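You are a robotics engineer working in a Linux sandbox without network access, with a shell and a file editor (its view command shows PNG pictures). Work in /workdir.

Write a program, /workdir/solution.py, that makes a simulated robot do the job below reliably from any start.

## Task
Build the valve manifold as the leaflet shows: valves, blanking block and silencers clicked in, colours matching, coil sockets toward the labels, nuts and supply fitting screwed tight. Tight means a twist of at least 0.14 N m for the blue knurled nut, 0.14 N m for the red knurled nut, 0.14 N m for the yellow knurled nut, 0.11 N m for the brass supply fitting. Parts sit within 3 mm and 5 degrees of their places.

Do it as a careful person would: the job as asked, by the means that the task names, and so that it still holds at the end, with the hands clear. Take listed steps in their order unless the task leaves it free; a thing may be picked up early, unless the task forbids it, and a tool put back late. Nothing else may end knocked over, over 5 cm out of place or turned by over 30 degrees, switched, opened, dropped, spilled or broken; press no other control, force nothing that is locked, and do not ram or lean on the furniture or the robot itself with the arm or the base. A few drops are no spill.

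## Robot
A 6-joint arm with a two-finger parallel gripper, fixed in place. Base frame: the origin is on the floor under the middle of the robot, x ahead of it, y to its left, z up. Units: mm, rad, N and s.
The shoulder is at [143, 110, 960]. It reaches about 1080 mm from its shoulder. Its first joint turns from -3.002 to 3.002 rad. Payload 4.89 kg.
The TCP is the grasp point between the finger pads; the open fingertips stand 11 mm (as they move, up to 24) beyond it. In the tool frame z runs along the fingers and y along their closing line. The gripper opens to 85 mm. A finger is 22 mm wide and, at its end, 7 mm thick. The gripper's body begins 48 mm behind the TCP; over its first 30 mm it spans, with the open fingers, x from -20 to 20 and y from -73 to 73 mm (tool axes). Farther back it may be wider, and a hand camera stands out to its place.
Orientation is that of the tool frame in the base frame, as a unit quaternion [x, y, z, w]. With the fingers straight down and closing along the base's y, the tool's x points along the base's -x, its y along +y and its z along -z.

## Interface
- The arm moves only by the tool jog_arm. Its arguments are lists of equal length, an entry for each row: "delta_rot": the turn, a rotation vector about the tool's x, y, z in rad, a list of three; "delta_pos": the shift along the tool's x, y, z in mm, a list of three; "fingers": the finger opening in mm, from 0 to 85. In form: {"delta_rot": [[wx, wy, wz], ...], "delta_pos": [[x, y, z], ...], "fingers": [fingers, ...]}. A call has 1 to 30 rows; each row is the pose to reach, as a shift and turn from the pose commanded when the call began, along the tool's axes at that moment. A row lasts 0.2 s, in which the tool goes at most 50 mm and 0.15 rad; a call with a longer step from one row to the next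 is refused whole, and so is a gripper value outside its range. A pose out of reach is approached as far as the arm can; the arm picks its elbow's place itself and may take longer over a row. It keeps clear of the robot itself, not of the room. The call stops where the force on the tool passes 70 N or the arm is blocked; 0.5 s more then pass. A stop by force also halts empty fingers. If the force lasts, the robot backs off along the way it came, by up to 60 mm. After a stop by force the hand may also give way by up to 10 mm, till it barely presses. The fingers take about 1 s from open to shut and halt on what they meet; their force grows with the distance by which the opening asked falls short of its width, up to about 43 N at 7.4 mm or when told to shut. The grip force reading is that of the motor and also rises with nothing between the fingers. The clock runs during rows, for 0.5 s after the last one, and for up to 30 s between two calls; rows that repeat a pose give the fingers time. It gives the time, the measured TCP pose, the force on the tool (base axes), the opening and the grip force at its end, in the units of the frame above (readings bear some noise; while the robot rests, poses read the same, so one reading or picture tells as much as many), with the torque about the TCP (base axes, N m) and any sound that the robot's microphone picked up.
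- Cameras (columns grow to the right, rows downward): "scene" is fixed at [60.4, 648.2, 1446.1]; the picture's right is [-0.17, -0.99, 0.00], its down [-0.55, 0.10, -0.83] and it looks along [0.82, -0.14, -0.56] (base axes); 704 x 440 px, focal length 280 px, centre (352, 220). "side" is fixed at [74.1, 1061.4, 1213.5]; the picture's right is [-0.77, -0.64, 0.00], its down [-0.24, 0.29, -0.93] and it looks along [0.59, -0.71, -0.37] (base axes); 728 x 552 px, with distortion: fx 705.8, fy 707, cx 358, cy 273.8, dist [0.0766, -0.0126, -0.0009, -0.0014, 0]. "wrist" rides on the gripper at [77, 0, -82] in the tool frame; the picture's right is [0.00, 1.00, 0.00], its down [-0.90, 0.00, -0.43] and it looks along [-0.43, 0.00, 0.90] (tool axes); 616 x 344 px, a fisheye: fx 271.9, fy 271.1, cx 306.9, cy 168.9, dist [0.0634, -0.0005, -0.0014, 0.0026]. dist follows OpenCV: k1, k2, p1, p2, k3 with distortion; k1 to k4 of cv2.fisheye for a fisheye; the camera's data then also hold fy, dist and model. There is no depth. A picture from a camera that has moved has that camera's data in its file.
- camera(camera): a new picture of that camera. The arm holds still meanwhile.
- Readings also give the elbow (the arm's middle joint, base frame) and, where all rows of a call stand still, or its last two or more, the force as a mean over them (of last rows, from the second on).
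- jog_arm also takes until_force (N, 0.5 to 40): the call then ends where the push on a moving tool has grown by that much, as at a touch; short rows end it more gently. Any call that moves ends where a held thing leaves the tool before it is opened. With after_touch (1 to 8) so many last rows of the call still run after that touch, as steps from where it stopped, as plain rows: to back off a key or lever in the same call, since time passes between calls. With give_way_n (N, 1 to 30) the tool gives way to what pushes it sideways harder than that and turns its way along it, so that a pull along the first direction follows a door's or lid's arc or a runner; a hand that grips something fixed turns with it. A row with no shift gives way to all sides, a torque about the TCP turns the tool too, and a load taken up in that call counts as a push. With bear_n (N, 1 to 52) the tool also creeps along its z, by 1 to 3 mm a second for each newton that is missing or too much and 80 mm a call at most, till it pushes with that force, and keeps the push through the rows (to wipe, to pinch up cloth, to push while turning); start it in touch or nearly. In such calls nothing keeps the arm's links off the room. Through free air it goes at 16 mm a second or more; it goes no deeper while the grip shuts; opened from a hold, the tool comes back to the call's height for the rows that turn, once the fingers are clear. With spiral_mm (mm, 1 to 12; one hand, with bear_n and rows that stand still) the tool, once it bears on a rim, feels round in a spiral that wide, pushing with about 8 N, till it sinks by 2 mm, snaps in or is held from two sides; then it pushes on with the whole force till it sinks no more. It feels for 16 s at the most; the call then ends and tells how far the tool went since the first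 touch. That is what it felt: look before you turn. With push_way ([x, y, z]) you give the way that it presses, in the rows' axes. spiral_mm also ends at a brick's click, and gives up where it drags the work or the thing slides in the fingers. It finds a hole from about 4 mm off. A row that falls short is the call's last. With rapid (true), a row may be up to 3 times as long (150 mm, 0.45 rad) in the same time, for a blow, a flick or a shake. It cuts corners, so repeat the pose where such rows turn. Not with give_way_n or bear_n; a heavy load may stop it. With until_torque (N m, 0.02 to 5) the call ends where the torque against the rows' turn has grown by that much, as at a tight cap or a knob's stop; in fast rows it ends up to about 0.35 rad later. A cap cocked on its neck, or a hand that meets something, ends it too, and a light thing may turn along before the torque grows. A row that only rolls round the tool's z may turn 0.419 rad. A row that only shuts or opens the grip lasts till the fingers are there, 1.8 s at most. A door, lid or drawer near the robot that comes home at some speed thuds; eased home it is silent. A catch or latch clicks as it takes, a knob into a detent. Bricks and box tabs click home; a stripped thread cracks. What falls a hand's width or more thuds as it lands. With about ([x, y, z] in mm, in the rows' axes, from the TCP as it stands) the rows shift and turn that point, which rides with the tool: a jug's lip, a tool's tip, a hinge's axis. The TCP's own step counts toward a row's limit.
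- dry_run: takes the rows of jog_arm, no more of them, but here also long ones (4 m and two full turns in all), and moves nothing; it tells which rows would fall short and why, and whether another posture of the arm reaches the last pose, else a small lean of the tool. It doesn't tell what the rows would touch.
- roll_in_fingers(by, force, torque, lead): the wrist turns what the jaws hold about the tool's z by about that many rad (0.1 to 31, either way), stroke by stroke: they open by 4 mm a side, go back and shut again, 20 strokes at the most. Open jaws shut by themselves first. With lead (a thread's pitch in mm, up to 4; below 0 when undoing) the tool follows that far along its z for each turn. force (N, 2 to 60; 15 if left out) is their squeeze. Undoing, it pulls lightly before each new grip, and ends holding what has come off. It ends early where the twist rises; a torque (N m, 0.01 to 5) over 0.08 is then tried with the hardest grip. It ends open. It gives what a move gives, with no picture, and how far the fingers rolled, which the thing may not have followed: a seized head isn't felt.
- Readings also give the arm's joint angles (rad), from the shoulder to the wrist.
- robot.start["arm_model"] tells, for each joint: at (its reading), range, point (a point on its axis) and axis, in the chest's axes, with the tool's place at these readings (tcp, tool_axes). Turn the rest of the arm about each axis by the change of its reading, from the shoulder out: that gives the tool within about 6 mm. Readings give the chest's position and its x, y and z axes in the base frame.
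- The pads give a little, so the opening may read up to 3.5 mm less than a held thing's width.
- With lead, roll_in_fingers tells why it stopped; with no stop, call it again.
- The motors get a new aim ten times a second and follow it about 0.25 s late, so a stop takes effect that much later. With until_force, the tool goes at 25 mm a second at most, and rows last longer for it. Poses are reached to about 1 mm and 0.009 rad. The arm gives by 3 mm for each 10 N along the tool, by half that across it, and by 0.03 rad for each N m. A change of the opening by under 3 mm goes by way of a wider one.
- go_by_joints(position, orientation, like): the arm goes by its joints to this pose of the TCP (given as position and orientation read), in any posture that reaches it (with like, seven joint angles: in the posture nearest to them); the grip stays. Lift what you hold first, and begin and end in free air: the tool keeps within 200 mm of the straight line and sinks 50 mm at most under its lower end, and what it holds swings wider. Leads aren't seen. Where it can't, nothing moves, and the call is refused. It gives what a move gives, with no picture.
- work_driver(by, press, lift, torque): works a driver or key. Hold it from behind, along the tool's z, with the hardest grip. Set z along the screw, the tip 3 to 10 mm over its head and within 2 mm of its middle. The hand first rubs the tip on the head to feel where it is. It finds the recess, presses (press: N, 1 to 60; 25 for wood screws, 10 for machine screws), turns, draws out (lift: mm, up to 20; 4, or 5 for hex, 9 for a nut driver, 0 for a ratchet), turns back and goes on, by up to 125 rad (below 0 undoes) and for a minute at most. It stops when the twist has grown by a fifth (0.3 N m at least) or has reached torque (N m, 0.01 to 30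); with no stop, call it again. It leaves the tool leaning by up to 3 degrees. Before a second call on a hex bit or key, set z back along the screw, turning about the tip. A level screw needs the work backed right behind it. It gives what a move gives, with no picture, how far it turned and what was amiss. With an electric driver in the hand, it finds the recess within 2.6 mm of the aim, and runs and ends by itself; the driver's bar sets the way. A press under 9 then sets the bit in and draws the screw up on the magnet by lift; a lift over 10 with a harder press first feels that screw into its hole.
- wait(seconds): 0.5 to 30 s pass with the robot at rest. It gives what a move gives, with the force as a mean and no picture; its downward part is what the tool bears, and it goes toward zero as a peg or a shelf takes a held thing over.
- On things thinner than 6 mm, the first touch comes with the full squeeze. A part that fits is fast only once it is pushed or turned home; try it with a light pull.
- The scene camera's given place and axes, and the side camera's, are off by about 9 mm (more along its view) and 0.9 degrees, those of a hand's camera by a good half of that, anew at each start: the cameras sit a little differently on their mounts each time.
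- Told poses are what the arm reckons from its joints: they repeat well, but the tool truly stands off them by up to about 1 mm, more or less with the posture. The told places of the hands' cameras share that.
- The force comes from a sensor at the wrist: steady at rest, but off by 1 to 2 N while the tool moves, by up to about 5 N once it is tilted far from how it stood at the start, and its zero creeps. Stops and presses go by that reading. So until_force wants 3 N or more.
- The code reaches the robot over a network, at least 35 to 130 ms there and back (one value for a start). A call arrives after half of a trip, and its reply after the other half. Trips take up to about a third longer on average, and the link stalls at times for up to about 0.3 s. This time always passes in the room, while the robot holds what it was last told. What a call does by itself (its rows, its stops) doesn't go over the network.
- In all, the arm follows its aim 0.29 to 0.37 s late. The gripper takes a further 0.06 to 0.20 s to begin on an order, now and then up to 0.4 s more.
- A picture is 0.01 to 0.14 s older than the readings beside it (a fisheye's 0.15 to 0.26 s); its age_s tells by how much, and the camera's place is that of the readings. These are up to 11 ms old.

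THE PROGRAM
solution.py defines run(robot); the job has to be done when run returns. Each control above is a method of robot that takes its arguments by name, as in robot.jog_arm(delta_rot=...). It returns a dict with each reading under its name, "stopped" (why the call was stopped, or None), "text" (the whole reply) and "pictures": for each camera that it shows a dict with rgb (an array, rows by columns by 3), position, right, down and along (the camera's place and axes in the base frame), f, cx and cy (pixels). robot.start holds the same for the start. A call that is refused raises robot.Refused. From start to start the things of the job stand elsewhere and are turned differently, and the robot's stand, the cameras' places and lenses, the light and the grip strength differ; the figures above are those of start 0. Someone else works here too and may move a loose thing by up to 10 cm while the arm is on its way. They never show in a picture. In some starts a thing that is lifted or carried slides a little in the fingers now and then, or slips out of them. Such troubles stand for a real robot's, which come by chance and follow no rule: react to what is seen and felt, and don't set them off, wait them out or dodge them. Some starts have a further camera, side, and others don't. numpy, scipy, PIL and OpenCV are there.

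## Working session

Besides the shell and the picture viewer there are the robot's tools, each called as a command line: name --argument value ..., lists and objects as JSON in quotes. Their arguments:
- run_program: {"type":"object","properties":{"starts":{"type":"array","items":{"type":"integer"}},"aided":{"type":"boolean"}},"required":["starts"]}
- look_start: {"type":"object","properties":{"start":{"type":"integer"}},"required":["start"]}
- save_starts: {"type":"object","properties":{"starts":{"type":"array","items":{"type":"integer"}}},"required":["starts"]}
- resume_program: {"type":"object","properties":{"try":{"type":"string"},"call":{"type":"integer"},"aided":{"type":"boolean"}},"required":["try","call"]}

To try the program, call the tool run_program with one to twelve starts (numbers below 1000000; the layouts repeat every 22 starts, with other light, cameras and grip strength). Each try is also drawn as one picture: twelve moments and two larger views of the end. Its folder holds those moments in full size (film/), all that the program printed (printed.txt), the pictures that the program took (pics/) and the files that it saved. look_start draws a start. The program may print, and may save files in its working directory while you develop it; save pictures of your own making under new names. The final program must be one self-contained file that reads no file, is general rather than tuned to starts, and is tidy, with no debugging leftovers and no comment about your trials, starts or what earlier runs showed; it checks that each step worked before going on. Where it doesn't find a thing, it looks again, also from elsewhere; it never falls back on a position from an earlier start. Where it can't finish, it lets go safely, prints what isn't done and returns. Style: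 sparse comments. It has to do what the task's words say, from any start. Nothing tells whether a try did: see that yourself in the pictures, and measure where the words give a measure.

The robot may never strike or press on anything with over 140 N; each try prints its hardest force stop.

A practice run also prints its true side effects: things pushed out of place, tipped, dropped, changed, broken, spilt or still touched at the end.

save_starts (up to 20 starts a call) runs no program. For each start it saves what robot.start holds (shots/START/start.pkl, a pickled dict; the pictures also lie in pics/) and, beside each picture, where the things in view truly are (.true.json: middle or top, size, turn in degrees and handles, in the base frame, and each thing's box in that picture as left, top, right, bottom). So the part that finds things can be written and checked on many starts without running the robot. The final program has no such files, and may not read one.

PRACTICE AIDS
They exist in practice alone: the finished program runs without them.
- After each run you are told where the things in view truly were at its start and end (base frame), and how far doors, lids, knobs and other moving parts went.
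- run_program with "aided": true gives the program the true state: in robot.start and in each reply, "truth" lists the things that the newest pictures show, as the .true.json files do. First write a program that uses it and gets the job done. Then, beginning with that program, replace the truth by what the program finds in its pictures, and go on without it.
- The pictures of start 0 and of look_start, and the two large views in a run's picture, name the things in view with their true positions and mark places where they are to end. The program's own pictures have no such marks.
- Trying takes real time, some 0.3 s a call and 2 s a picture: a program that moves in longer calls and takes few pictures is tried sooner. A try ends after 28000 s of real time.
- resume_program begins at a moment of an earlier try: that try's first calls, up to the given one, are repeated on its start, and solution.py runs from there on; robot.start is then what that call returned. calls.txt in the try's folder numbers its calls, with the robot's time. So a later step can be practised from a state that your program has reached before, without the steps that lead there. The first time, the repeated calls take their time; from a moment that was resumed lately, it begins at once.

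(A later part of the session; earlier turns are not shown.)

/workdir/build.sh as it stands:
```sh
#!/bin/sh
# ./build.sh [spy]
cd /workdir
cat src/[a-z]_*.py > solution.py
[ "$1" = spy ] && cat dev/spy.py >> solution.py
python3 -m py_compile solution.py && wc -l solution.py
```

```bash
cd /workdir; python3 dev/lint.py; awk 'length>110' solution.py | wc -l; grep -n "#" solution.py | cut -c1-150; sed -n 1,125p src/f_job.py
```

```text
unused top ['run']
unused def run
0
30:# ---------------------------------------------------------------- geometry
80:# ---------------------------------------------------------------- solid models
237:# ---------------------------------------------------------------- the arm
240:# How far the grip is shut beyond a part's width. A harder grip would shoot a slipping part away.
456:# ---------------------------------------------------------------- pictures
633:# ---------------------------------------------------------------- finding things
635:# For each paint: its brightnesses, its two hues at these, and the spread of either hue.
746:            # Grey and black parts differ from this tray by their brightness alone.
751:    # Brass mirrors what is around it, so no colour speaks much against it.
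1022:# ---------------------------------------------------------------- the kit and how to hold it
1258:        # For the next grasp a lying part should point to the robot, a standing one face as in its seat.
1333:# ---------------------------------------------------------------- the job
1335:# Camera places in the manifold's frame and the ways it faces there.
1343:FOUND = 0.2  # the least merit of a find
1344:TORQUE, TORQUE_IF_SLIPPING = 0.2, 0.17  # N m, both above the 0.14 and 0.11 asked for
1345:LEAD = 1.25  # mm a turn
1358:    # Moving and looking
1504:    # Handling
1628:            # A valve that jumps out of its catch is told as a thing that has come off.


# ---------------------------------------------------------------- the job

# Camera places in the manifold's frame and the ways it faces there.
SURVEY = [(-420, -20, 300, 0), (-190, -20, 300, 0), (-110, -10, 220, 20), (40, -20, 300, 0),
          (290, -20, 300, 0), (60, -90, 230, 90), (420, -20, 300, 180), (190, -20, 300, 180),
          (110, -30, 220, 160), (-40, -20, 300, 180), (-290, -20, 300, 180), (-60, -70, 230, 90)]
SECOND_SURVEY = ([(x, -230, 230, 90) for x in range(-420, 421, 210)]
                 + [(x, 10, 230, 90) for x in range(420, -421, -210)])
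FINAL_SURVEY = [(-130, -30, 260, 70), (-10, -40, 260, 90), (110, -30, 260, 110)]
LOOKOUT = shifted(HAND_DOWN, [520, 0, 1200])
FOUND = 0.2  # the least merit of a find
TORQUE, TORQUE_IF_SLIPPING = 0.2, 0.17  # N m, both above the 0.14 and 0.11 asked for
LEAD = 1.25  # mm a turn


class Builder:
    def __init__(self, robot):
        self.robot = robot
        self.arm = Arm(robot)
        self.scene = Scene(self.arm.kinematics)
        self.mount = np.zeros(6)
        self.held = None
        self.grip = None
        self.views = []

    # Moving and looking

    def look(self):
        return View(self.arm.picture(), self.mount, self.arm.pose, self.arm.width)

    def travel(self, B, opening=None):
        arm = self.arm
        if self.held:
            edge = carry(self.grip, self.held.shape.edge[::2])
            balls = new_balls = np.vstack([hand_balls(round(arm.width)), np.c_[edge, np.zeros(len(edge))]])
            opening, step = arm.opening, 24
        else:
            balls, new_balls, step = hand_balls(round(arm.width)), hand_balls(opening), 44
        A = self.scene.way_out(arm.pose, balls, self.held)
        corners = self.scene.route(A, B, balls, new_balls, self.held)
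        out = line(arm.pose, A, 8) + [A] if norm(A[:3, 3] - arm.pose[:3, 3]) > 1 else []
        up = out + line(A, corners[0], step / 2.2) + corners[:1]
        across = [T for a, b in zip(corners, corners[1:]) for T in arm.kinematics.arc(a, b, step)]
        across += corners[-1:] * max(1, int(abs(opening - arm.opening) / 12) - len(across))
        arm.follow(up + across + line(corners[-1], B, step / 2.2), [arm.opening] * len(up) + [opening])

    def survey(self, stops):
        bench, views = self.scene.bench, []
        for *eye, heading in stops:
            T = turn_of(bench) @ turned(z=heading) @ HAND_DOWN
            T = shifted(T, carry(bench, np.array(eye)) - T[:3, :3] @ CAMERA_AT)
            try:
                self.travel(self.scene.raised(T, 0), 85)
                views.append(self.look())
            except Failed as trouble:
                print(f'A view was left out: {trouble}.')
        return views

    def sight_manifold(self):
        """The manifold's rough pose, from the first pictures or else from high views to all sides."""
        arm = self.arm
        rough = find_manifold([View(picture) for picture in self.robot.start['pictures'].values()])
        for swing in (0, 40, -40, 80, -80):
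            if rough is None:
                arm.move(self.scene.raised(arm.pose, LOOKOUT[2, 3]))
                arm.follow(arm.kinematics.arc(arm.pose, turned(z=swing) @ LOOKOUT, 44))
                rough = find_manifold([self.look()])
        if rough is None:
            raise Missing('the manifold was not found')
        return rough

    def find_fixtures(self, views):
        """Fits the camera's mount on the manifold, and finds what else the hand has to keep clear of."""
        scene, nearer = self.scene, find_manifold(views)
        if nearer is not None:
            scene.bench = nearer
        try:
            self.mount, scene.bench = calibrate(views, scene.bench)
        finally:
            for view in views:
                view.remount(self.mount)
        scene.fixtures = [Thing('bench', BENCH, pose=scene.bench),
                          Thing('manifold', MANIFOLD, pose=scene.bench)]
        for thing in Thing('cream tray', CREAM_TRAY, [CREAM]), Thing('black tray', BLACK_TRAY, [SLATE]):
            self.locate(thing, views, scene.ground(10))
            scene.fixtures.append(thing)
        leaflet = find_leaflet(views, scene.things(), scene.bench)
        block = Thing('white block', WHITE_BLOCK, [WHITE])
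        scene.fixtures += [Thing('leaflet', LEAFLET, pose=leaflet),
                           Thing('its prop', LEAFLET_PROP, pose=leaflet @ turned(x=LEAFLET_LEAN)), block]
        self.locate(block, views, scene.ground(10))

    def get_bearings(self):
        """Surveys the bench, a second time from other places if something was not seen."""
        scene, views = self.scene, []
        scene.bench = self.sight_manifold()
        for stops in SURVEY, SECOND_SURVEY:
            scene.fixtures = [Thing('back of the bench', BENCH_BACK, pose=scene.bench)]
            views += self.survey(stops)
            try:
                self.find_fixtures(views)
                if all(thing.pose is not None for thing in scene.fixtures):
                    break
            except Failed:
                if stops is SECOND_SURVEY:
                    raise
        self.find_missing(views)

    def locate(self, thing, views, points, closely=False):
        others = self.scene.things(thing)
        merit, T = find(thing, views, others, points)
        if isinstance(thing, Part) and len(views) > 1 and FOUND / 2 < merit < (1 if closely else 1.5 * FOUND):
            near_views = sights(views, carry(T, thing.shape.middle), 4) or views[-2:]
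            _, merit, T = tumbled(thing, T, near_views, others)
        thing.pose = T if merit > FOUND else None
        return merit > FOUND

    def find_missing(self, views, points=None):
        for part in sorted(self.scene.parts, key=lambda part: -part.shape.radius):
            if part.pose is None:
                self.locate(part, views, self.scene.ground(5) if points is None else points)

    def forget_moved(self, views, but=None):
```

```bash
cd /workdir && cp solution.py exp/final_v2.py && ./build.sh && cmp solution.py exp/final_v2.py && wc -l solution.py && python dev/lint.py 2>/dev/null | tail -5; ls runs | tail -5
```

```text
1747 solution.py
1747 solution.py
unused top ['run']
unused def run
040_start76
041_start76
042_start21
042_start80
042_start9
```

run_program --starts '[212,213,214,215,216,217,218,219,220,221,222,223]'

```text
start 212: the program ran to its end; ended at 1652 s after 455 calls; force stops 0; side effects: none; picture: runs/043_start212/film.png
truly, at the start (base frame, mm): black solenoid coil middle [878.0, 232.0, 754.0], turned -148.0 degrees; black solenoid coil middle [822.0, -107.0, 758.0], turned 82.0 degrees; black solenoid coil middle [844.0, -226.0, 754.0], turned 75.0 degrees; blue air valve middle [647.0, 153.0, 772.0], turned 165.0 degrees; blue knurled nut middle [720.0, -210.0, 746.0], turned 66.0 degrees; red air valve middle [748.0, 657.0, 772.0], turned -7.0 degrees; red knurled nut middle [952.0, 52.0, 746.0], turned -106.0 degrees; yellow air valve middle [637.0, 259.0, 772.0], turned -162.0 degrees; yellow knurled nut middle [805.0, -42.0, 750.0], turned 51.0 degrees; grey blanking block middle [561.0, 267.0, 749.0], turned 4.0 degrees; bronze silencer middle [711.0, 177.0, 761.0], turned -48.0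 degrees; bronze silencer middle [576.0, 98.0, 761.0], turned -26.0 degrees; brass supply fitting middle [790.0, -207.0, 754.0], turned 168.0 degrees; white fitting block middle [655.0, -5.0, 749.0], turned -90.0 degrees
truly, at the end (base frame, mm): black solenoid coil middle [802.0, 307.0, 816.0], turned -91.0 degrees; black solenoid coil middle [802.0, 259.0, 816.0], turned -89.0 degrees; black solenoid coil middle [802.0, 211.0, 816.0], turned -91.0 degrees; blue air valve middle [795.0, 307.0, 808.0], turned -91.0 degrees; blue knurled nut middle [807.0, 307.0, 836.0], turned 91.0 degrees; red air valve middle [795.0, 259.0, 808.0], turned -89.0 degrees; red knurled nut middle [807.0, 259.0, 836.0], turned -162.0 degrees; yellow air valve middle [795.0, 211.0, 808.0], turned -91.0 degrees; yellow knurled nut middle [807.0, 211.0, 836.0], turned 44.0 degrees; grey blanking block middle [795.0, 163.0, 785.0], turned -90.0 degrees; bronze silencer middle [815.0, 113.0, 785.0], turned 12.0 degrees; bronze silencer middle [775.0, 113.0, 785.0], turned -16.0 degrees; brass supply fitting middle [795.0, 359.0, 783.0], turned -145.0 degrees; leaflet middle [1021.0, 319.0, 873.0], turned -90.0 degrees; cream coil tray middle [790.0, -55.0, 745.0], turned -90.0 degrees; white fitting block middle [655.0, -5.0, 749.0], turned -90.0 degrees
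Trying again: the rear silencer did not go in.
The manifold is built.

start 213: the program ran to its end; ended at 1902 s after 447 calls; force stops 0; side effects: none; picture: runs/043_start213/film.png
truly, at the start (base frame, mm): black solenoid coil middle [755.0, -80.0, 754.0], turned -136.0 degrees; black solenoid coil middle [468.0, 247.0, 754.0], turned 82.0 degrees; black solenoid coil middle [840.0, 151.0, 754.0], turned -88.0 degrees; blue air valve middle [515.0, 373.0, 772.0], turned 57.0 degrees; blue knurled nut middle [469.0, 26.0, 746.0], turned 6.0 degrees; red air valve middle [488.0, 645.0, 772.0], turned -42.0 degrees; red knurled nut middle [493.0, 113.0, 746.0], turned -138.0 degrees; yellow air valve middle [602.0, 399.0, 772.0], turned -37.0 degrees; yellow knurled nut middle [557.0, 531.0, 746.0], turned -135.0 degrees; grey blanking block middle [503.0, 554.0, 749.0], turned 166.0 degrees; bronze silencer middle [591.0, 339.0, 761.0], turned 124.0 degrees; bronze silencer middle [767.0, 317.0, 748.0], turned -105.0 degrees; brass supply fitting middle [539.0, 267.0, 754.0], turned 112.0 degrees; cream coil tray middle [690.0, 95.0, 745.0], turned -90.0 degrees; white fitting block middle [555.0, 145.0, 749.0], turned -90.0 degrees
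truly, at the end (base frame, mm): black solenoid coil middle [702.0, 410.0, 816.0], turned -90.0 degrees; black solenoid coil middle [702.0, 361.0, 816.0], turned -91.0 degrees; black solenoid coil middle [702.0, 457.0, 816.0], turned -89.0 degrees; blue air valve middle [695.0, 457.0, 808.0], turned -89.0 degrees; blue knurled nut middle [707.0, 457.0, 836.0], turned 32.0 degrees; red air valve middle [695.0, 409.0, 808.0], turned -89.0 degrees; red knurled nut middle [707.0, 409.0, 836.0], turned -125.0 degrees; yellow air valve middle [695.0, 361.0, 808.0], turned -90.0 degrees; yellow knurled nut middle [707.0, 361.0, 836.0], turned -160.0 degrees; grey blanking block middle [695.0, 313.0, 785.0], turned -90.0 degrees; bronze silencer middle [675.0, 263.0, 785.0], turned 114.0 degrees; bronze silencer middle [715.0, 263.0, 785.0], turned 4.0 degrees; brass supply fitting middle [695.0, 509.0, 783.0], turned 132.0 degrees; leaflet middle [919.0, 435.0, 873.0], turned -99.0 degrees; cream coil tray middle [690.0, 95.0, 745.0], turned -90.0 degrees; white fitting block middle [555.0, 145.0, 749.0], turned -90.0 degrees
The manifold is built.

start 214: the program ran to its end; ended at 1524 s after 468 calls; force stops 1, the hardest at 74 N; side effects: none; picture: runs/043_start214/film.png
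truly, at the start (base frame, mm): black solenoid coil middle [635.0, -39.0, 754.0], turned 32.0 degrees; black solenoid coil middle [992.0, -199.0, 754.0], turned 116.0 degrees; black solenoid coil middle [880.0, -87.0, 758.0], turned 177.0 degrees; blue air valve middle [653.0, 289.0, 772.0], turned 20.0 degrees; blue knurled nut middle [923.0, 84.0, 746.0], turned 136.0 degrees; red air valve middle [914.0, 230.0, 775.0], turned -28.0 degrees; red knurled nut middle [642.0, 207.0, 746.0], turned -122.0 degrees; yellow air valve middle [634.0, 539.0, 772.0], turned -26.0 degrees; yellow knurled nut middle [720.0, 219.0, 746.0], turned 16.0 degrees; grey blanking block middle [644.0, 416.0, 749.0], turned 162.0 degrees; bronze silencer middle [671.0, 153.0, 761.0], turned 121.0 degrees; bronze silencer middle [729.0, 143.0, 761.0], turned -139.0 degrees; brass supply fitting middle [885.0, -150.0, 758.0], turned 124.0 degrees
truly, at the end (base frame, mm): black solenoid coil middle [704.0, 141.0, 780.0], turned -88.0 degrees; black solenoid coil middle [852.0, 257.0, 816.0], turned -91.0 degrees; black solenoid coil middle [852.0, 161.0, 816.0], turned -90.0 degrees; blue air valve middle [845.0, 257.0, 808.0], turned -91.0 degrees; blue knurled nut middle [857.0, 257.0, 836.0], turned 130.0 degrees; red air valve middle [698.0, 140.0, 772.0], turned -90.0 degrees; red knurled nut middle [710.0, 140.0, 807.0], turned 161.0 degrees; yellow air valve middle [845.0, 161.0, 808.0], turned -90.0 degrees; yellow knurled nut middle [720.0, 219.0, 746.0], turned 16.0 degrees; grey blanking block middle [845.0, 113.0, 785.0], turned -90.0 degrees; bronze silencer middle [825.0, 63.0, 785.0], turned 123.0 degrees; bronze silencer middle [865.0, 63.0, 785.0], turned -139.0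 degrees; brass supply fitting middle [845.0, 309.0, 783.0], turned 159.0 degrees; white fitting block middle [705.0, -55.0, 749.0], turned -90.0 degrees; black valve tray middle [800.0, 465.0, 745.0], turned -90.0 degrees; cream coil tray middle [851.0, -109.0, 745.0], turned -82.0 degrees
Trying again: the part slipped out of the fingers.
Trying again: the red nut did not go in.
Trying again: the fingers missed the red nut.
Stopped: the red nut could not be made out.
Not done: red nut, yellow nut.

start 215: the program ran to its end; ended at 1595 s after 434 calls; force stops 0; side effects: none; picture: runs/043_start215/film.png
truly, at the start (base frame, mm): black solenoid coil middle [620.0, -211.0, 754.0], turned -86.0 degrees; black solenoid coil middle [444.0, 164.0, 754.0], turned 79.0 degrees; black solenoid coil middle [650.0, 1.0, 758.0], turned 35.0 degrees; blue air valve middle [511.0, 329.0, 772.0], turned -76.0 degrees; blue knurled nut middle [482.0, 246.0, 746.0], turned 86.0 degrees; red air valve middle [451.0, 494.0, 772.0], turned -75.0 degrees; red knurled nut middle [433.0, -2.0, 746.0], turned -84.0 degrees; yellow air valve middle [442.0, 393.0, 772.0], turned -102.0 degrees; yellow knurled nut middle [447.0, -95.0, 746.0], turned 70.0 degrees; grey blanking block middle [610.0, 549.0, 753.0], turned 111.0 degrees; bronze silencer middle [848.0, -181.0, 761.0], turned -85.0 degrees; bronze silencer middle [451.0, 84.0, 761.0], turned -154.0 degrees; brass supply fitting middle [771.0, 50.0, 754.0], turned -134.0 degrees; cream coil tray middle [640.0, -55.0, 745.0], turned -90.0 degrees; white fitting block middle [505.0, -5.0, 749.0], turned -90.0 degrees
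truly, at the end (base frame, mm): black solenoid coil middle [652.0, 259.0, 816.0], turned -90.0 degrees; black solenoid coil middle [652.0, 211.0, 816.0], turned -90.0 degrees; black solenoid coil middle [652.0, 308.0, 816.0], turned -89.0 degrees; blue air valve middle [645.0, 307.0, 808.0], turned -89.0 degrees; blue knurled nut middle [657.0, 307.0, 836.0], turned 70.0 degrees; red air valve middle [645.0, 259.0, 808.0], turned -90.0 degrees; red knurled nut middle [657.0, 259.0, 836.0], turned -83.0 degrees; yellow air valve middle [645.0, 211.0, 808.0], turned -90.0 degrees; yellow knurled nut middle [657.0, 211.0, 836.0], turned 80.0 degrees; grey blanking block middle [645.0, 163.0, 785.0], turned -91.0 degrees; bronze silencer middle [625.0, 113.0, 785.0], turned -61.0 degrees; bronze silencer middle [665.0, 113.0, 785.0], turned -151.0 degrees; brass supply fitting middle [645.0, 359.0, 783.0], turned -109.0 degrees; leaflet middle [840.0, 350.0, 873.0], turned -86.0 degrees; cream coil tray middle [640.0, -55.0, 745.0], turned -90.0 degrees; white fitting block middle [505.0, -5.0, 749.0], turned -90.0 degrees
Trying again: the part slipped out of the fingers.
The manifold is built.

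start 216: the program ran to its end; ended at 1591 s after 422 calls; force stops 0; side effects: none; picture: runs/043_start216/film.png
truly, at the start (base frame, mm): black solenoid coil middle [559.0, -48.0, 754.0], turned 168.0 degrees; black solenoid coil middle [377.0, -286.0, 754.0], turned 21.0 degrees; black solenoid coil middle [572.0, -468.0, 754.0], turned -177.0 degrees; blue air valve middle [671.0, 138.0, 772.0], turned -10.0 degrees; blue knurled nut middle [816.0, -151.0, 746.0], turned 66.0 degrees; red air valve middle [1056.0, -79.0, 772.0], turned -119.0 degrees; red knurled nut middle [421.0, -428.0, 746.0], turned -86.0 degrees; yellow air valve middle [630.0, 21.0, 772.0], turned 9.0 degrees; yellow knurled nut middle [349.0, -377.0, 746.0], turned -157.0 degrees; grey blanking block middle [780.0, 230.0, 749.0], turned -117.0 degrees; bronze silencer middle [450.0, -99.0, 761.0], turned 2.0 degrees; bronze silencer middle [506.0, -356.0, 765.0], turned 29.0 degrees; brass supply fitting middle [730.0, -214.0, 751.0], turned 70.0 degrees; white fitting block middle [460.0, -184.0, 749.0], turned -135.0 degrees
truly, at the end (base frame, mm): black solenoid coil middle [784.0, -67.0, 816.0], turned -136.0 degrees; black solenoid coil middle [716.0, -135.0, 816.0], turned -136.0 degrees; black solenoid coil middle [750.0, -100.0, 816.0], turned -134.0 degrees; blue air valve middle [779.0, -62.0, 808.0], turned -136.0 degrees; blue knurled nut middle [788.0, -71.0, 836.0], turned 86.0 degrees; red air valve middle [745.0, -96.0, 808.0], turned -135.0 degrees; red knurled nut middle [754.0, -104.0, 836.0], turned -61.0 degrees; yellow air valve middle [711.0, -130.0, 808.0], turned -136.0 degrees; yellow knurled nut middle [720.0, -138.0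, 836.0], turned -122.0 degrees; grey blanking block middle [677.0, -164.0, 785.0], turned -135.0 degrees; bronze silencer middle [628.0, -185.0, 785.0], turned 1.0 degrees; bronze silencer middle [656.0, -213.0, 785.0], turned 44.0 degrees; brass supply fitting middle [816.0, -25.0, 783.0], turned 45.0 degrees; leaflet middle [895.0, -294.0, 873.0], turned -127.0 degrees; cream coil tray middle [535.0, -309.0, 745.0], turned -129.0 degrees; white fitting block middle [460.0, -184.0, 749.0], turned -135.0 degrees
The manifold is built.

start 217: the program ran to its end; ended at 1623 s after 448 calls; force stops 0; side effects: none; picture: runs/043_start217/film.png
truly, at the start (base frame, mm): black solenoid coil middle [302.0, -494.0, 754.0], turned -120.0 degrees; black solenoid coil middle [485.0, -210.0, 754.0], turned -74.0 degrees; black solenoid coil middle [301.0, -401.0, 754.0], turned -133.0 degrees; blue air valve middle [857.0, 104.0, 772.0], turned 68.0 degrees; blue knurled nut middle [439.0, -673.0, 746.0], turned -46.0 degrees; red air valve middle [1020.0, -8.0, 772.0], turned -94.0 degrees; red knurled nut middle [770.0, -291.0, 750.0], turned 160.0 degrees; yellow air valve middle [547.0, -177.0, 772.0], turned -145.0 degrees; yellow knurled nut middle [613.0, -215.0, 746.0], turned -65.0 degrees; grey blanking block middle [831.0, -269.0, 749.0], turned -137.0 degrees; bronze silencer middle [579.0, -254.0, 761.0], turned 171.0 degrees; bronze silencer middle [653.0, -190.0, 761.0], turned -158.0 degrees; brass supply fitting middle [399.0, -274.0, 754.0], turned 126.0 degrees; white weighing cup middle [757.0, 460.0, 930.0], turned -45.0 degrees; yellow screw cup middle [672.0, 544.0, 930.0], turned -45.0 degrees; lab beaker middle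 [587.0, 629.0, 947.0], turned -45.0 degrees
truly, at the end (base frame, mm): black solenoid coil middle [681.0, -312.0, 816.0], turned -136.0 degrees; black solenoid coil middle [749.0, -244.0, 816.0], turned -136.0 degrees; black solenoid coil middle [715.0, -277.0, 816.0], turned -137.0 degrees; blue air valve middle [744.0, -239.0, 808.0], turned -136.0 degrees; blue knurled nut middle [752.0, -248.0, 836.0], turned -23.0 degrees; red air valve middle [710.0, -273.0, 808.0], turned -136.0 degrees; red knurled nut middle [718.0, -282.0, 836.0], turned -140.0 degrees; yellow air valve middle [676.0, -307.0, 808.0], turned -136.0 degrees; yellow knurled nut middle [684.0, -315.0, 836.0], turned -100.0 degrees; grey blanking block middle [642.0, -341.0, 785.0], turned -135.0 degrees; bronze silencer middle [621.0, -390.0, 785.0], turned 171.0 degrees; bronze silencer middle [593.0, -362.0, 785.0], turned -170.0 degrees; brass supply fitting middle [781.0, -202.0, 783.0], turned 156.0 degrees; leaflet middle [918.0, -450.0, 873.0], turned -123.0 degrees; cream coil tray middle [484.0, -491.0, 745.0], turned -135.0 degrees; white fitting block middle [424.0, -361.0, 749.0], turned -135.0 degrees
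The manifold is built.

start 218: the program ran to its end; ended at 1539 s after 399 calls; force stops 0; side effects: none; picture: runs/043_start218/film.png
truly, at the start (base frame, mm): black solenoid coil middle [728.0, 403.0, 754.0], turned -38.0 degrees; black solenoid coil middle [543.0, 278.0, 754.0], turned 127.0 degrees; black solenoid coil middle [787.0, -69.0, 754.0], turned -78.0 degrees; blue air valve middle [450.0, 374.0, 772.0], turned 3.0 degrees; blue knurled nut middle [497.0, 204.0, 746.0], turned 104.0 degrees; red air valve middle [556.0, 559.0, 776.0], turned 111.0 degrees; red knurled nut middle [444.0, 43.0, 746.0], turned 97.0 degrees; yellow air valve middle [530.0, 701.0, 772.0], turned -111.0 degrees; yellow knurled nut middle [494.0, 338.0, 746.0], turned 26.0 degrees; grey blanking block middle [441.0, 537.0, 749.0], turned 90.0 degrees; bronze silencer middle [570.0, -107.0, 761.0], turned 166.0 degrees; bronze silencer middle [516.0, 166.0, 761.0], turned 77.0 degrees; brass supply fitting middle [693.0, 304.0, 760.0], turned 126.0 degrees; white fitting block middle [505.0, 45.0, 749.0], turned -90.0 degrees
truly, at the end (base frame, mm): black solenoid coil middle [652.0, 357.0, 816.0], turned -91.0 degrees; black solenoid coil middle [652.0, 309.0, 816.0], turned -91.0 degrees; black solenoid coil middle [652.0, 261.0, 816.0], turned -89.0 degrees; blue air valve middle [645.0, 357.0, 808.0], turned -91.0 degrees; blue knurled nut middle [657.0, 357.0, 836.0], turned 93.0 degrees; red air valve middle [645.0, 309.0, 808.0], turned -91.0 degrees; red knurled nut middle [657.0, 309.0, 836.0], turned 115.0 degrees; yellow air valve middle [645.0, 261.0, 808.0], turned -89.0 degrees; yellow knurled nut middle [657.0,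 261.0, 836.0], turned -25.0 degrees; grey blanking block middle [645.0, 213.0, 785.0], turned -90.0 degrees; bronze silencer middle [625.0, 163.0, 785.0], turned -168.0 degrees; bronze silencer middle [665.0, 163.0, 785.0], turned 77.0 degrees; brass supply fitting middle [645.0, 409.0, 783.0], turned 156.0 degrees; leaflet middle [901.0, 323.0, 873.0], turned -97.0 degrees; cream coil tray middle [640.0, -5.0, 745.0], turned -90.0 degrees; white fitting block middle [505.0, 45.0, 749.0], turned -90.0 degrees
The manifold is built.

start 219: the program ran to its end; ended at 1575 s after 420 calls; force stops 0; side effects: none; picture: runs/043_start219/film.png
truly, at the start (base frame, mm): black solenoid coil middle [521.0, 326.0, 754.0], turned -71.0 degrees; black solenoid coil middle [643.0, 19.0, 758.0], turned -17.0 degrees; black solenoid coil middle [427.0, -72.0, 754.0], turned -95.0 degrees; blue air valve middle [786.0, 660.0, 772.0], turned -5.0 degrees; blue knurled nut middle [434.0, 76.0, 746.0], turned -82.0 degrees; red air valve middle [457.0, 446.0, 772.0], turned -178.0 degrees; red knurled nut middle [551.0, 82.0, 746.0], turned 113.0 degrees; yellow air valve middle [482.0, 227.0, 772.0], turned 156.0 degrees; yellow knurled nut middle [824.0, -21.0, 746.0], turned 172.0 degrees; grey blanking block middle [436.0, 532.0, 749.0], turned 64.0 degrees; bronze silencer middle [759.0, 70.0, 761.0], turned 85.0 degrees; bronze silencer middle [668.0, -146.0, 761.0], turned 146.0 degrees; brass supply fitting middle [488.0, 162.0, 754.0], turned 71.0 degrees; white fitting block middle [505.0, 45.0, 749.0], turned -90.0 degrees
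truly, at the end (base frame, mm): black solenoid coil middle [652.0, 309.0, 816.0], turned -90.0 degrees; black solenoid coil middle [652.0, 261.0, 816.0], turned -91.0 degrees; black solenoid coil middle [652.0, 357.0, 816.0], turned -91.0 degrees; blue air valve middle [645.0, 357.0, 808.0], turned -91.0 degrees; blue knurled nut middle [657.0, 357.0, 836.0], turned -81.0 degrees; red air valve middle [645.0, 309.0, 808.0], turned -91.0 degrees; red knurled nut middle [657.0, 309.0, 836.0], turned 105.0 degrees; yellow air valve middle [645.0, 261.0, 808.0], turned -91.0 degrees; yellow knurled nut middle [657.0, 261.0, 836.0], turned 156.0 degrees; grey blanking block middle [645.0, 213.0, 785.0], turned -90.0 degrees; bronze silencer middle [665.0, 163.0, 785.0], turned 90.0 degrees; bronze silencer middle [625.0, 163.0, 785.0], turned 175.0 degrees; brass supply fitting middle [645.0, 409.0, 783.0], turned 135.0 degrees; leaflet middle [917.0, 311.0, 873.0], turned -81.0 degrees; cream coil tray middle [640.0, -5.0, 745.0], turned -90.0 degrees; white fitting block middle [505.0, 45.0, 749.0], turned -90.0 degrees
The manifold is built.

start 220: the program ran to its end; ended at 1659 s after 426 calls; force stops 0; side effects: none; picture: runs/043_start220/film.png
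truly, at the start (base frame, mm): black solenoid coil middle [534.0, 353.0, 754.0], turned 130.0 degrees; black solenoid coil middle [487.0, 65.0, 754.0], turned 133.0 degrees; black solenoid coil middle [537.0, 246.0, 754.0], turned 55.0 degrees; blue air valve middle [774.0, 331.0, 775.0], turned -49.0 degrees; blue knurled nut middle [557.0, -76.0, 746.0], turned -44.0 degrees; red air valve middle [637.0, 762.0, 772.0], turned -15.0 degrees; red knurled nut middle [889.0, 26.0, 746.0], turned 107.0 degrees; yellow air valve middle [482.0, 528.0, 772.0], turned 135.0 degrees; yellow knurled nut middle [477.0, 348.0, 746.0], turned -41.0 degrees; grey blanking block middle [529.0, 424.0, 749.0], turned 93.0 degrees; bronze silencer middle [609.0, 120.0, 761.0], turned 2.0 degrees; bronze silencer middle [519.0, -123.0, 761.0], turned 69.0 degrees; brass supply fitting middle [571.0, 299.0, 754.0], turned -106.0 degrees; white fitting block middle [555.0, 95.0, 749.0], turned -90.0 degrees
truly, at the end (base frame, mm): black solenoid coil middle [702.0, 407.0, 816.0], turned -91.0 degrees; black solenoid coil middle [702.0, 311.0, 816.0], turned -90.0 degrees; black solenoid coil middle [702.0, 359.0, 816.0], turned -91.0 degrees; blue air valve middle [695.0, 407.0, 808.0], turned -91.0 degrees; blue knurled nut middle [707.0, 407.0, 836.0], turned -18.0 degrees; red air valve middle [695.0, 359.0, 808.0], turned -91.0 degrees; red knurled nut middle [707.0, 359.0, 836.0], turned 128.0 degrees; yellow air valve middle [695.0, 311.0, 808.0], turned -90.0 degrees; yellow knurled nut middle [707.0, 311.0, 836.0], turned -62.0 degrees; grey blanking block middle [695.0, 263.0, 785.0], turned -90.0 degrees; bronze silencer middle [715.0, 213.0, 785.0], turned 1.0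 degrees; bronze silencer middle [675.0, 213.0, 785.0], turned 99.0 degrees; brass supply fitting middle [695.0, 459.0, 783.0], turned -99.0 degrees; leaflet middle [956.0, 326.0, 873.0], turned -97.0 degrees; cream coil tray middle [690.0, 45.0, 745.0], turned -90.0 degrees; white fitting block middle [555.0, 95.0, 749.0], turned -90.0 degrees
The manifold is built.

start 221: the program ran to its end; ended at 941 s after 237 calls; force stops 0; side effects: none; picture: runs/043_start221/film.png
truly, at the start (base frame, mm): black solenoid coil middle [567.0, -108.0, 754.0], turned -159.0 degrees; black solenoid coil middle [531.0, -42.0, 754.0], turned -147.0 degrees; black solenoid coil middle [883.0, -108.0, 754.0], turned 117.0 degrees; blue air valve middle [548.0, 518.0, 772.0], turned 137.0 degrees; blue knurled nut middle [838.0, 409.0, 746.0], turned -133.0 degrees; red air valve middle [643.0, 295.0, 772.0], turned -79.0 degrees; red knurled nut middle [836.0, 311.0, 746.0], turned -45.0 degrees; yellow air valve middle [636.0, 466.0, 772.0], turned -48.0 degrees; yellow knurled nut middle [573.0, 225.0, 746.0], turned 112.0 degrees; grey blanking block middle [719.0, 688.0, 753.0], turned -106.0 degrees; bronze silencer middle [884.0, 51.0, 761.0], turned -169.0 degrees; bronze silencer middle [531.0, 182.0, 761.0], turned -30.0 degrees; brass supply fitting middle [538.0, 438.0, 754.0], turned -127.0 degrees; white fitting block middle [605.0, 95.0, 749.0], turned -90.0 degrees; cream coil tray middle [740.0, 45.0, 745.0], turned -90.0 degrees
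truly, at the end (base frame, mm): black solenoid coil middle [567.0, -108.0, 754.0], turned -159.0 degrees; black solenoid coil middle [531.0, -42.0, 754.0], turned -147.0 degrees; black solenoid coil middle [883.0, -108.0, 754.0], turned 117.0 degrees; blue air valve middle [745.0, 407.0, 808.0], turned -90.0 degrees; blue knurled nut middle [838.0, 409.0, 746.0], turned -133.0 degrees; red air valve middle [745.0, 359.0, 808.0], turned -90.0 degrees; red knurled nut middle [836.0, 311.0, 746.0], turned -45.0 degrees; yellow air valve middle [745.0, 311.0, 808.0], turned -90.0 degrees; yellow knurled nut middle [573.0, 225.0, 746.0], turned 112.0 degrees; grey blanking block middle [745.0, 263.0, 785.0], turned -90.0 degrees; bronze silencer middle [765.0, 213.0, 785.0], turned -165.0 degrees; bronze silencer middle [658.0, 148.0, 748.0], turned 98.0 degrees; brass supply fitting middle [745.0, 459.0, 783.0], turned -132.0 degrees; white fitting block middle [605.0, 95.0, 749.0], turned -90.0 degrees; cream coil tray middle [740.0, 45.0, 745.0], turned -90.0 degrees; leaflet middle [996.0, 304.0, 873.0], turned -86.0 degrees
Trying again: the part slipped out of the fingers.
Trying again: no way to take hold of the front silencer.
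Trying again: no way to take hold of the front silencer.
Trying again: no way to take hold of the front silencer.
Trying again: no way to take hold of the front silencer.
Trying again: no way to take hold of the front silencer.
Trying again: no way to take hold of the front silencer.
Trying again: no way to take hold of the front silencer.
Trying again: no way to take hold of the front silencer.
Trying again: no way to take hold of the front silencer.
Trying again: no way to take hold of the front silencer.
Trying again: no way to take hold of the front silencer.
Trying again: no way to take hold of the front silencer.
Trying again: no way to take hold of the front silencer.
Trying again: no way to take hold of the front silencer.
Trying again: no way to take hold of the front silencer.
Stopped: gave up on the front silencer.
Not done: front silencer, coil for the blue valve, coil for the red valve, coil for the yellow valve, blue nut, red nut, yellow nut.

start 222: the program ran to its end; ended at 1576 s after 422 calls; force stops 0; side effects: none; picture: runs/043_start222/film.png
truly, at the start (base frame, mm): black solenoid coil middle [898.0, -77.0, 754.0], turned -145.0 degrees; black solenoid coil middle [632.0, -2.0, 758.0], turned -111.0 degrees; black solenoid coil middle [793.0, 169.0, 754.0], turned 175.0 degrees; blue air valve middle [644.0, 550.0, 776.0], turned 3.0 degrees; blue knurled nut middle [888.0, -157.0, 746.0], turned 70.0 degrees; red air valve middle [568.0, 367.0, 772.0], turned -39.0 degrees; red knurled nut middle [582.0, -178.0, 746.0], turned 83.0 degrees; yellow air valve middle [558.0, 275.0, 772.0], turned -32.0 degrees; yellow knurled nut middle [549.0, 139.0, 746.0], turned -167.0 degrees; grey blanking block middle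 [772.0, 480.0, 749.0], turned 132.0 degrees; bronze silencer middle [605.0, 70.0, 761.0], turned -48.0 degrees; bronze silencer middle [701.0, 15.0, 765.0], turned -121.0 degrees; brass supply fitting middle [794.0, -2.0, 751.0], turned 90.0 degrees; white fitting block middle [555.0, -5.0, 749.0], turned -90.0 degrees; cream coil tray middle [690.0, -55.0, 745.0], turned -90.0 degrees; leaflet middle [965.0, 186.0, 873.0], turned -86.0 degrees
truly, at the end (base frame, mm): black solenoid coil middle [702.0, 211.0, 816.0], turned -91.0 degrees; black solenoid coil middle [702.0, 259.0, 816.0], turned -91.0 degrees; black solenoid coil middle [702.0, 307.0, 816.0], turned -90.0 degrees; blue air valve middle [695.0, 307.0, 808.0], turned -91.0 degrees; blue knurled nut middle [707.0, 307.0, 836.0], turned 80.0 degrees; red air valve middle [695.0, 259.0, 808.0], turned -91.0 degrees; red knurled nut middle [707.0, 259.0, 836.0], turned 96.0 degrees; yellow air valve middle [695.0, 211.0, 808.0], turned -91.0 degrees; yellow knurled nut middle [707.0, 211.0, 836.0], turned 165.0 degrees; grey blanking block middle [695.0, 163.0, 785.0], turned -90.0 degrees; bronze silencer middle [675.0, 113.0, 785.0], turned -45.0 degrees; bronze silencer middle [715.0, 113.0, 785.0], turned -107.0 degrees; brass supply fitting middle [695.0, 359.0, 783.0], turned -120.0 degrees; leaflet middle [965.0, 186.0, 873.0], turned -86.0 degrees; cream coil tray middle [690.0, -55.0, 745.0], turned -90.0 degrees; white fitting block middle [555.0, -5.0, 749.0], turned -90.0 degrees
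The manifold is built.

start 223: the program ran to its end; ended at 1630 s after 458 calls; force stops 0; side effects: none; picture: runs/043_start223/film.png
truly, at the start (base frame, mm): black solenoid coil middle [503.0, 264.0, 754.0], turned 58.0 degrees; black solenoid coil middle [506.0, -127.0, 754.0], turned 118.0 degrees; black solenoid coil middle [487.0, -60.0, 754.0], turned 97.0 degrees; blue air valve middle [521.0, 401.0, 772.0], turned -128.0 degrees; blue knurled nut middle [775.0, -147.0, 746.0], turned -156.0 degrees; red air valve middle [624.0, 564.0, 776.0], turned -129.0 degrees; red knurled nut middle [717.0, -147.0, 746.0], turned -21.0 degrees; yellow air valve middle [771.0, 260.0, 775.0], turned -132.0 degrees; yellow knurled nut middle [572.0, 235.0, 746.0], turned 127.0 degrees; grey blanking block middle [783.0, 361.0, 749.0], turned 22.0 degrees; bronze silencer middle [471.0, 112.0, 761.0], turned -38.0 degrees; bronze silencer middle [504.0, 210.0, 761.0], turned -74.0 degrees; brass supply fitting middle [571.0, -99.0, 754.0], turned -7.0 degrees
truly, at the end (base frame, mm): black solenoid coil middle [702.0, 357.0, 816.0], turned -91.0 degrees; black solenoid coil middle [702.0, 309.0, 816.0], turned -91.0 degrees; black solenoid coil middle [702.0, 262.0, 816.0], turned -89.0 degrees; blue air valve middle [695.0, 357.0, 808.0], turned -91.0 degrees; blue knurled nut middle [707.0, 357.0, 836.0], turned -139.0 degrees; red air valve middle [695.0, 309.0, 808.0], turned -90.0 degrees; red knurled nut middle [707.0, 309.0, 836.0], turned 22.0 degrees; yellow air valve middle [695.0, 261.0, 808.0], turned -89.0 degrees; yellow knurled nut middle [707.0, 261.0, 836.0], turned 107.0 degrees; grey blanking block middle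 [695.0, 213.0, 785.0], turned -90.0 degrees; bronze silencer middle [675.0, 163.0, 785.0], turned -2.0 degrees; bronze silencer middle [715.0, 163.0, 785.0], turned -87.0 degrees; brass supply fitting middle [695.0, 409.0, 783.0], turned 35.0 degrees; leaflet middle [959.0, 201.0, 873.0], turned -85.0 degrees; cream coil tray middle [690.0, -5.0, 745.0], turned -90.0 degrees; white fitting block middle [555.0, 45.0, 749.0], turned -90.0 degrees
Trying again: the part slipped out of the fingers.
The manifold is built.
```

View /workdir/runs/043_start214/film.png

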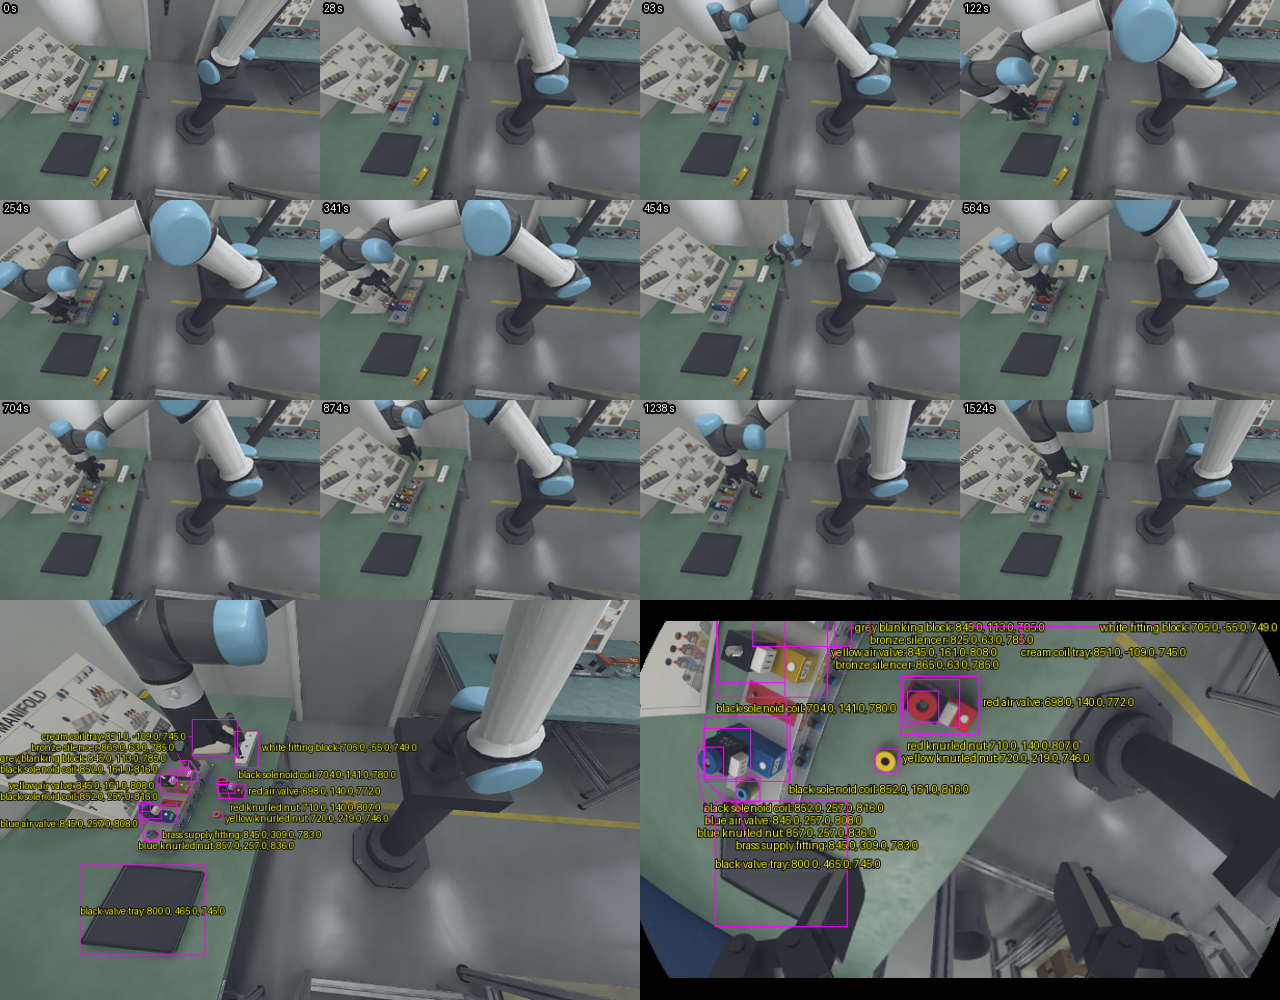

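View /workdir/runs/043_start221/film.png

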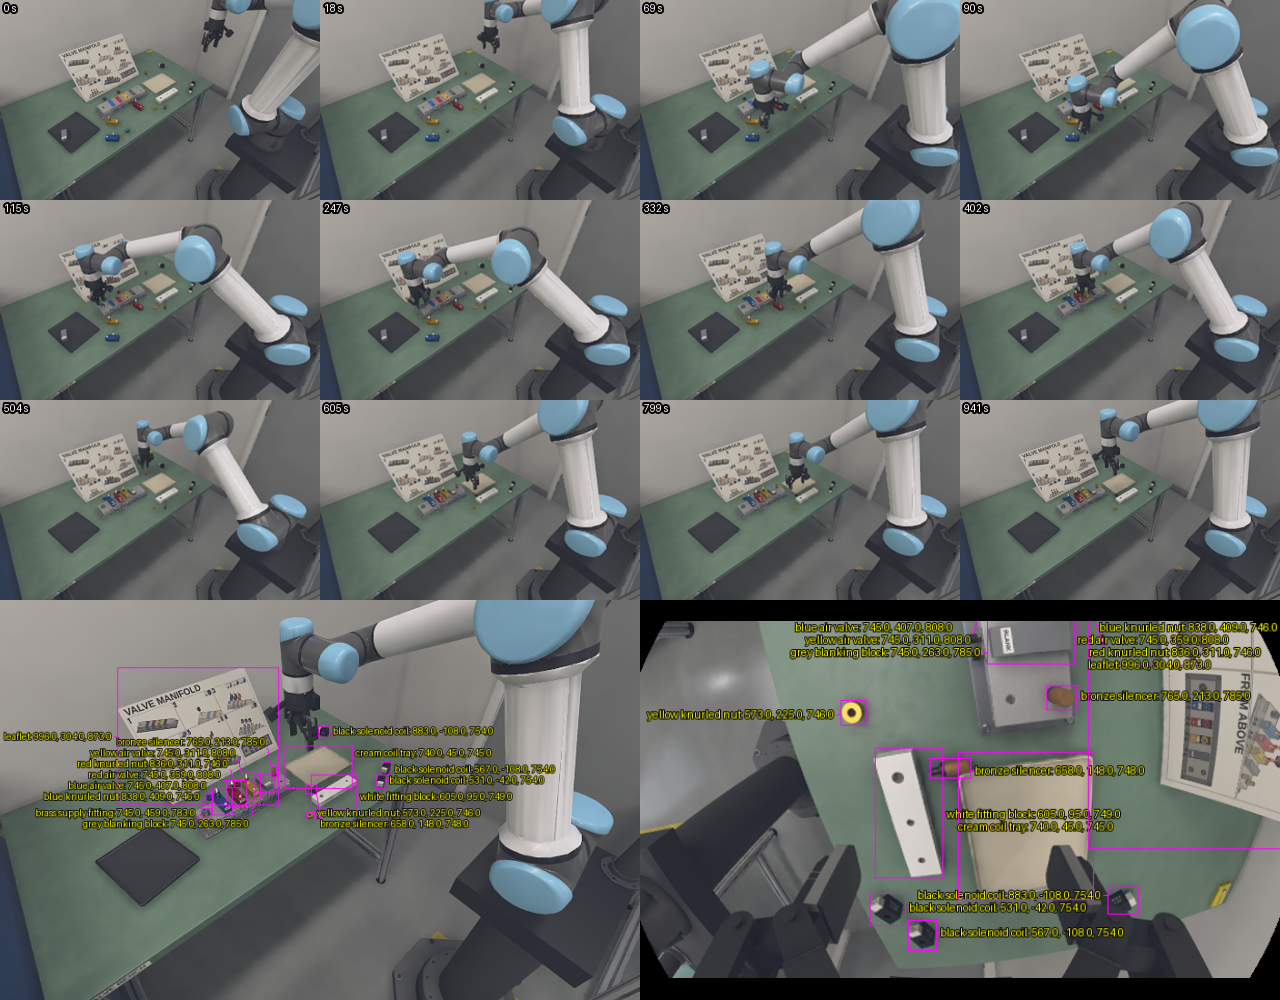

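```bash
cd /workdir; ls src dev; wc -l src/*
```

```text
dev:
ba.py
cal.pkl
colours.pkl
ed.py
flip.py
geo.py
lib.py
lint.py
man17.pkl
meas.py
rv.py
spy.py
survey0.py
t1.py
t10.py
t11.py
t12.py
t13.py
t14.py
t15.py
t16.py
t17.py
t18.py
t19.py
t2.py
t20.py
t21.py
t22.py
t23.py
t24.py
t25.py
t26.py
t3.py
t30.py
t31.py
t32.py
t33.py
t34.py
t35.py
t36.py
t37.py
t38.py
t39.py
t4.py
t40.py
t41.py
t42.py
t43.py
t44.py
t45.py
t46.py
t47.py
t5.py
t6.py
t7.py
t8.py
t9.py
twist_body.py
twist_head.py
x0.py
xl.py

src:
a_shapes.py
b_arm.py
c_view.py
d_see.py
e_plan.py
f_job.py
  234 src/a_shapes.py
  219 src/b_arm.py
  177 src/c_view.py
  389 src/d_see.py
  311 src/e_plan.py
  417 src/f_job.py
 1747 total
```

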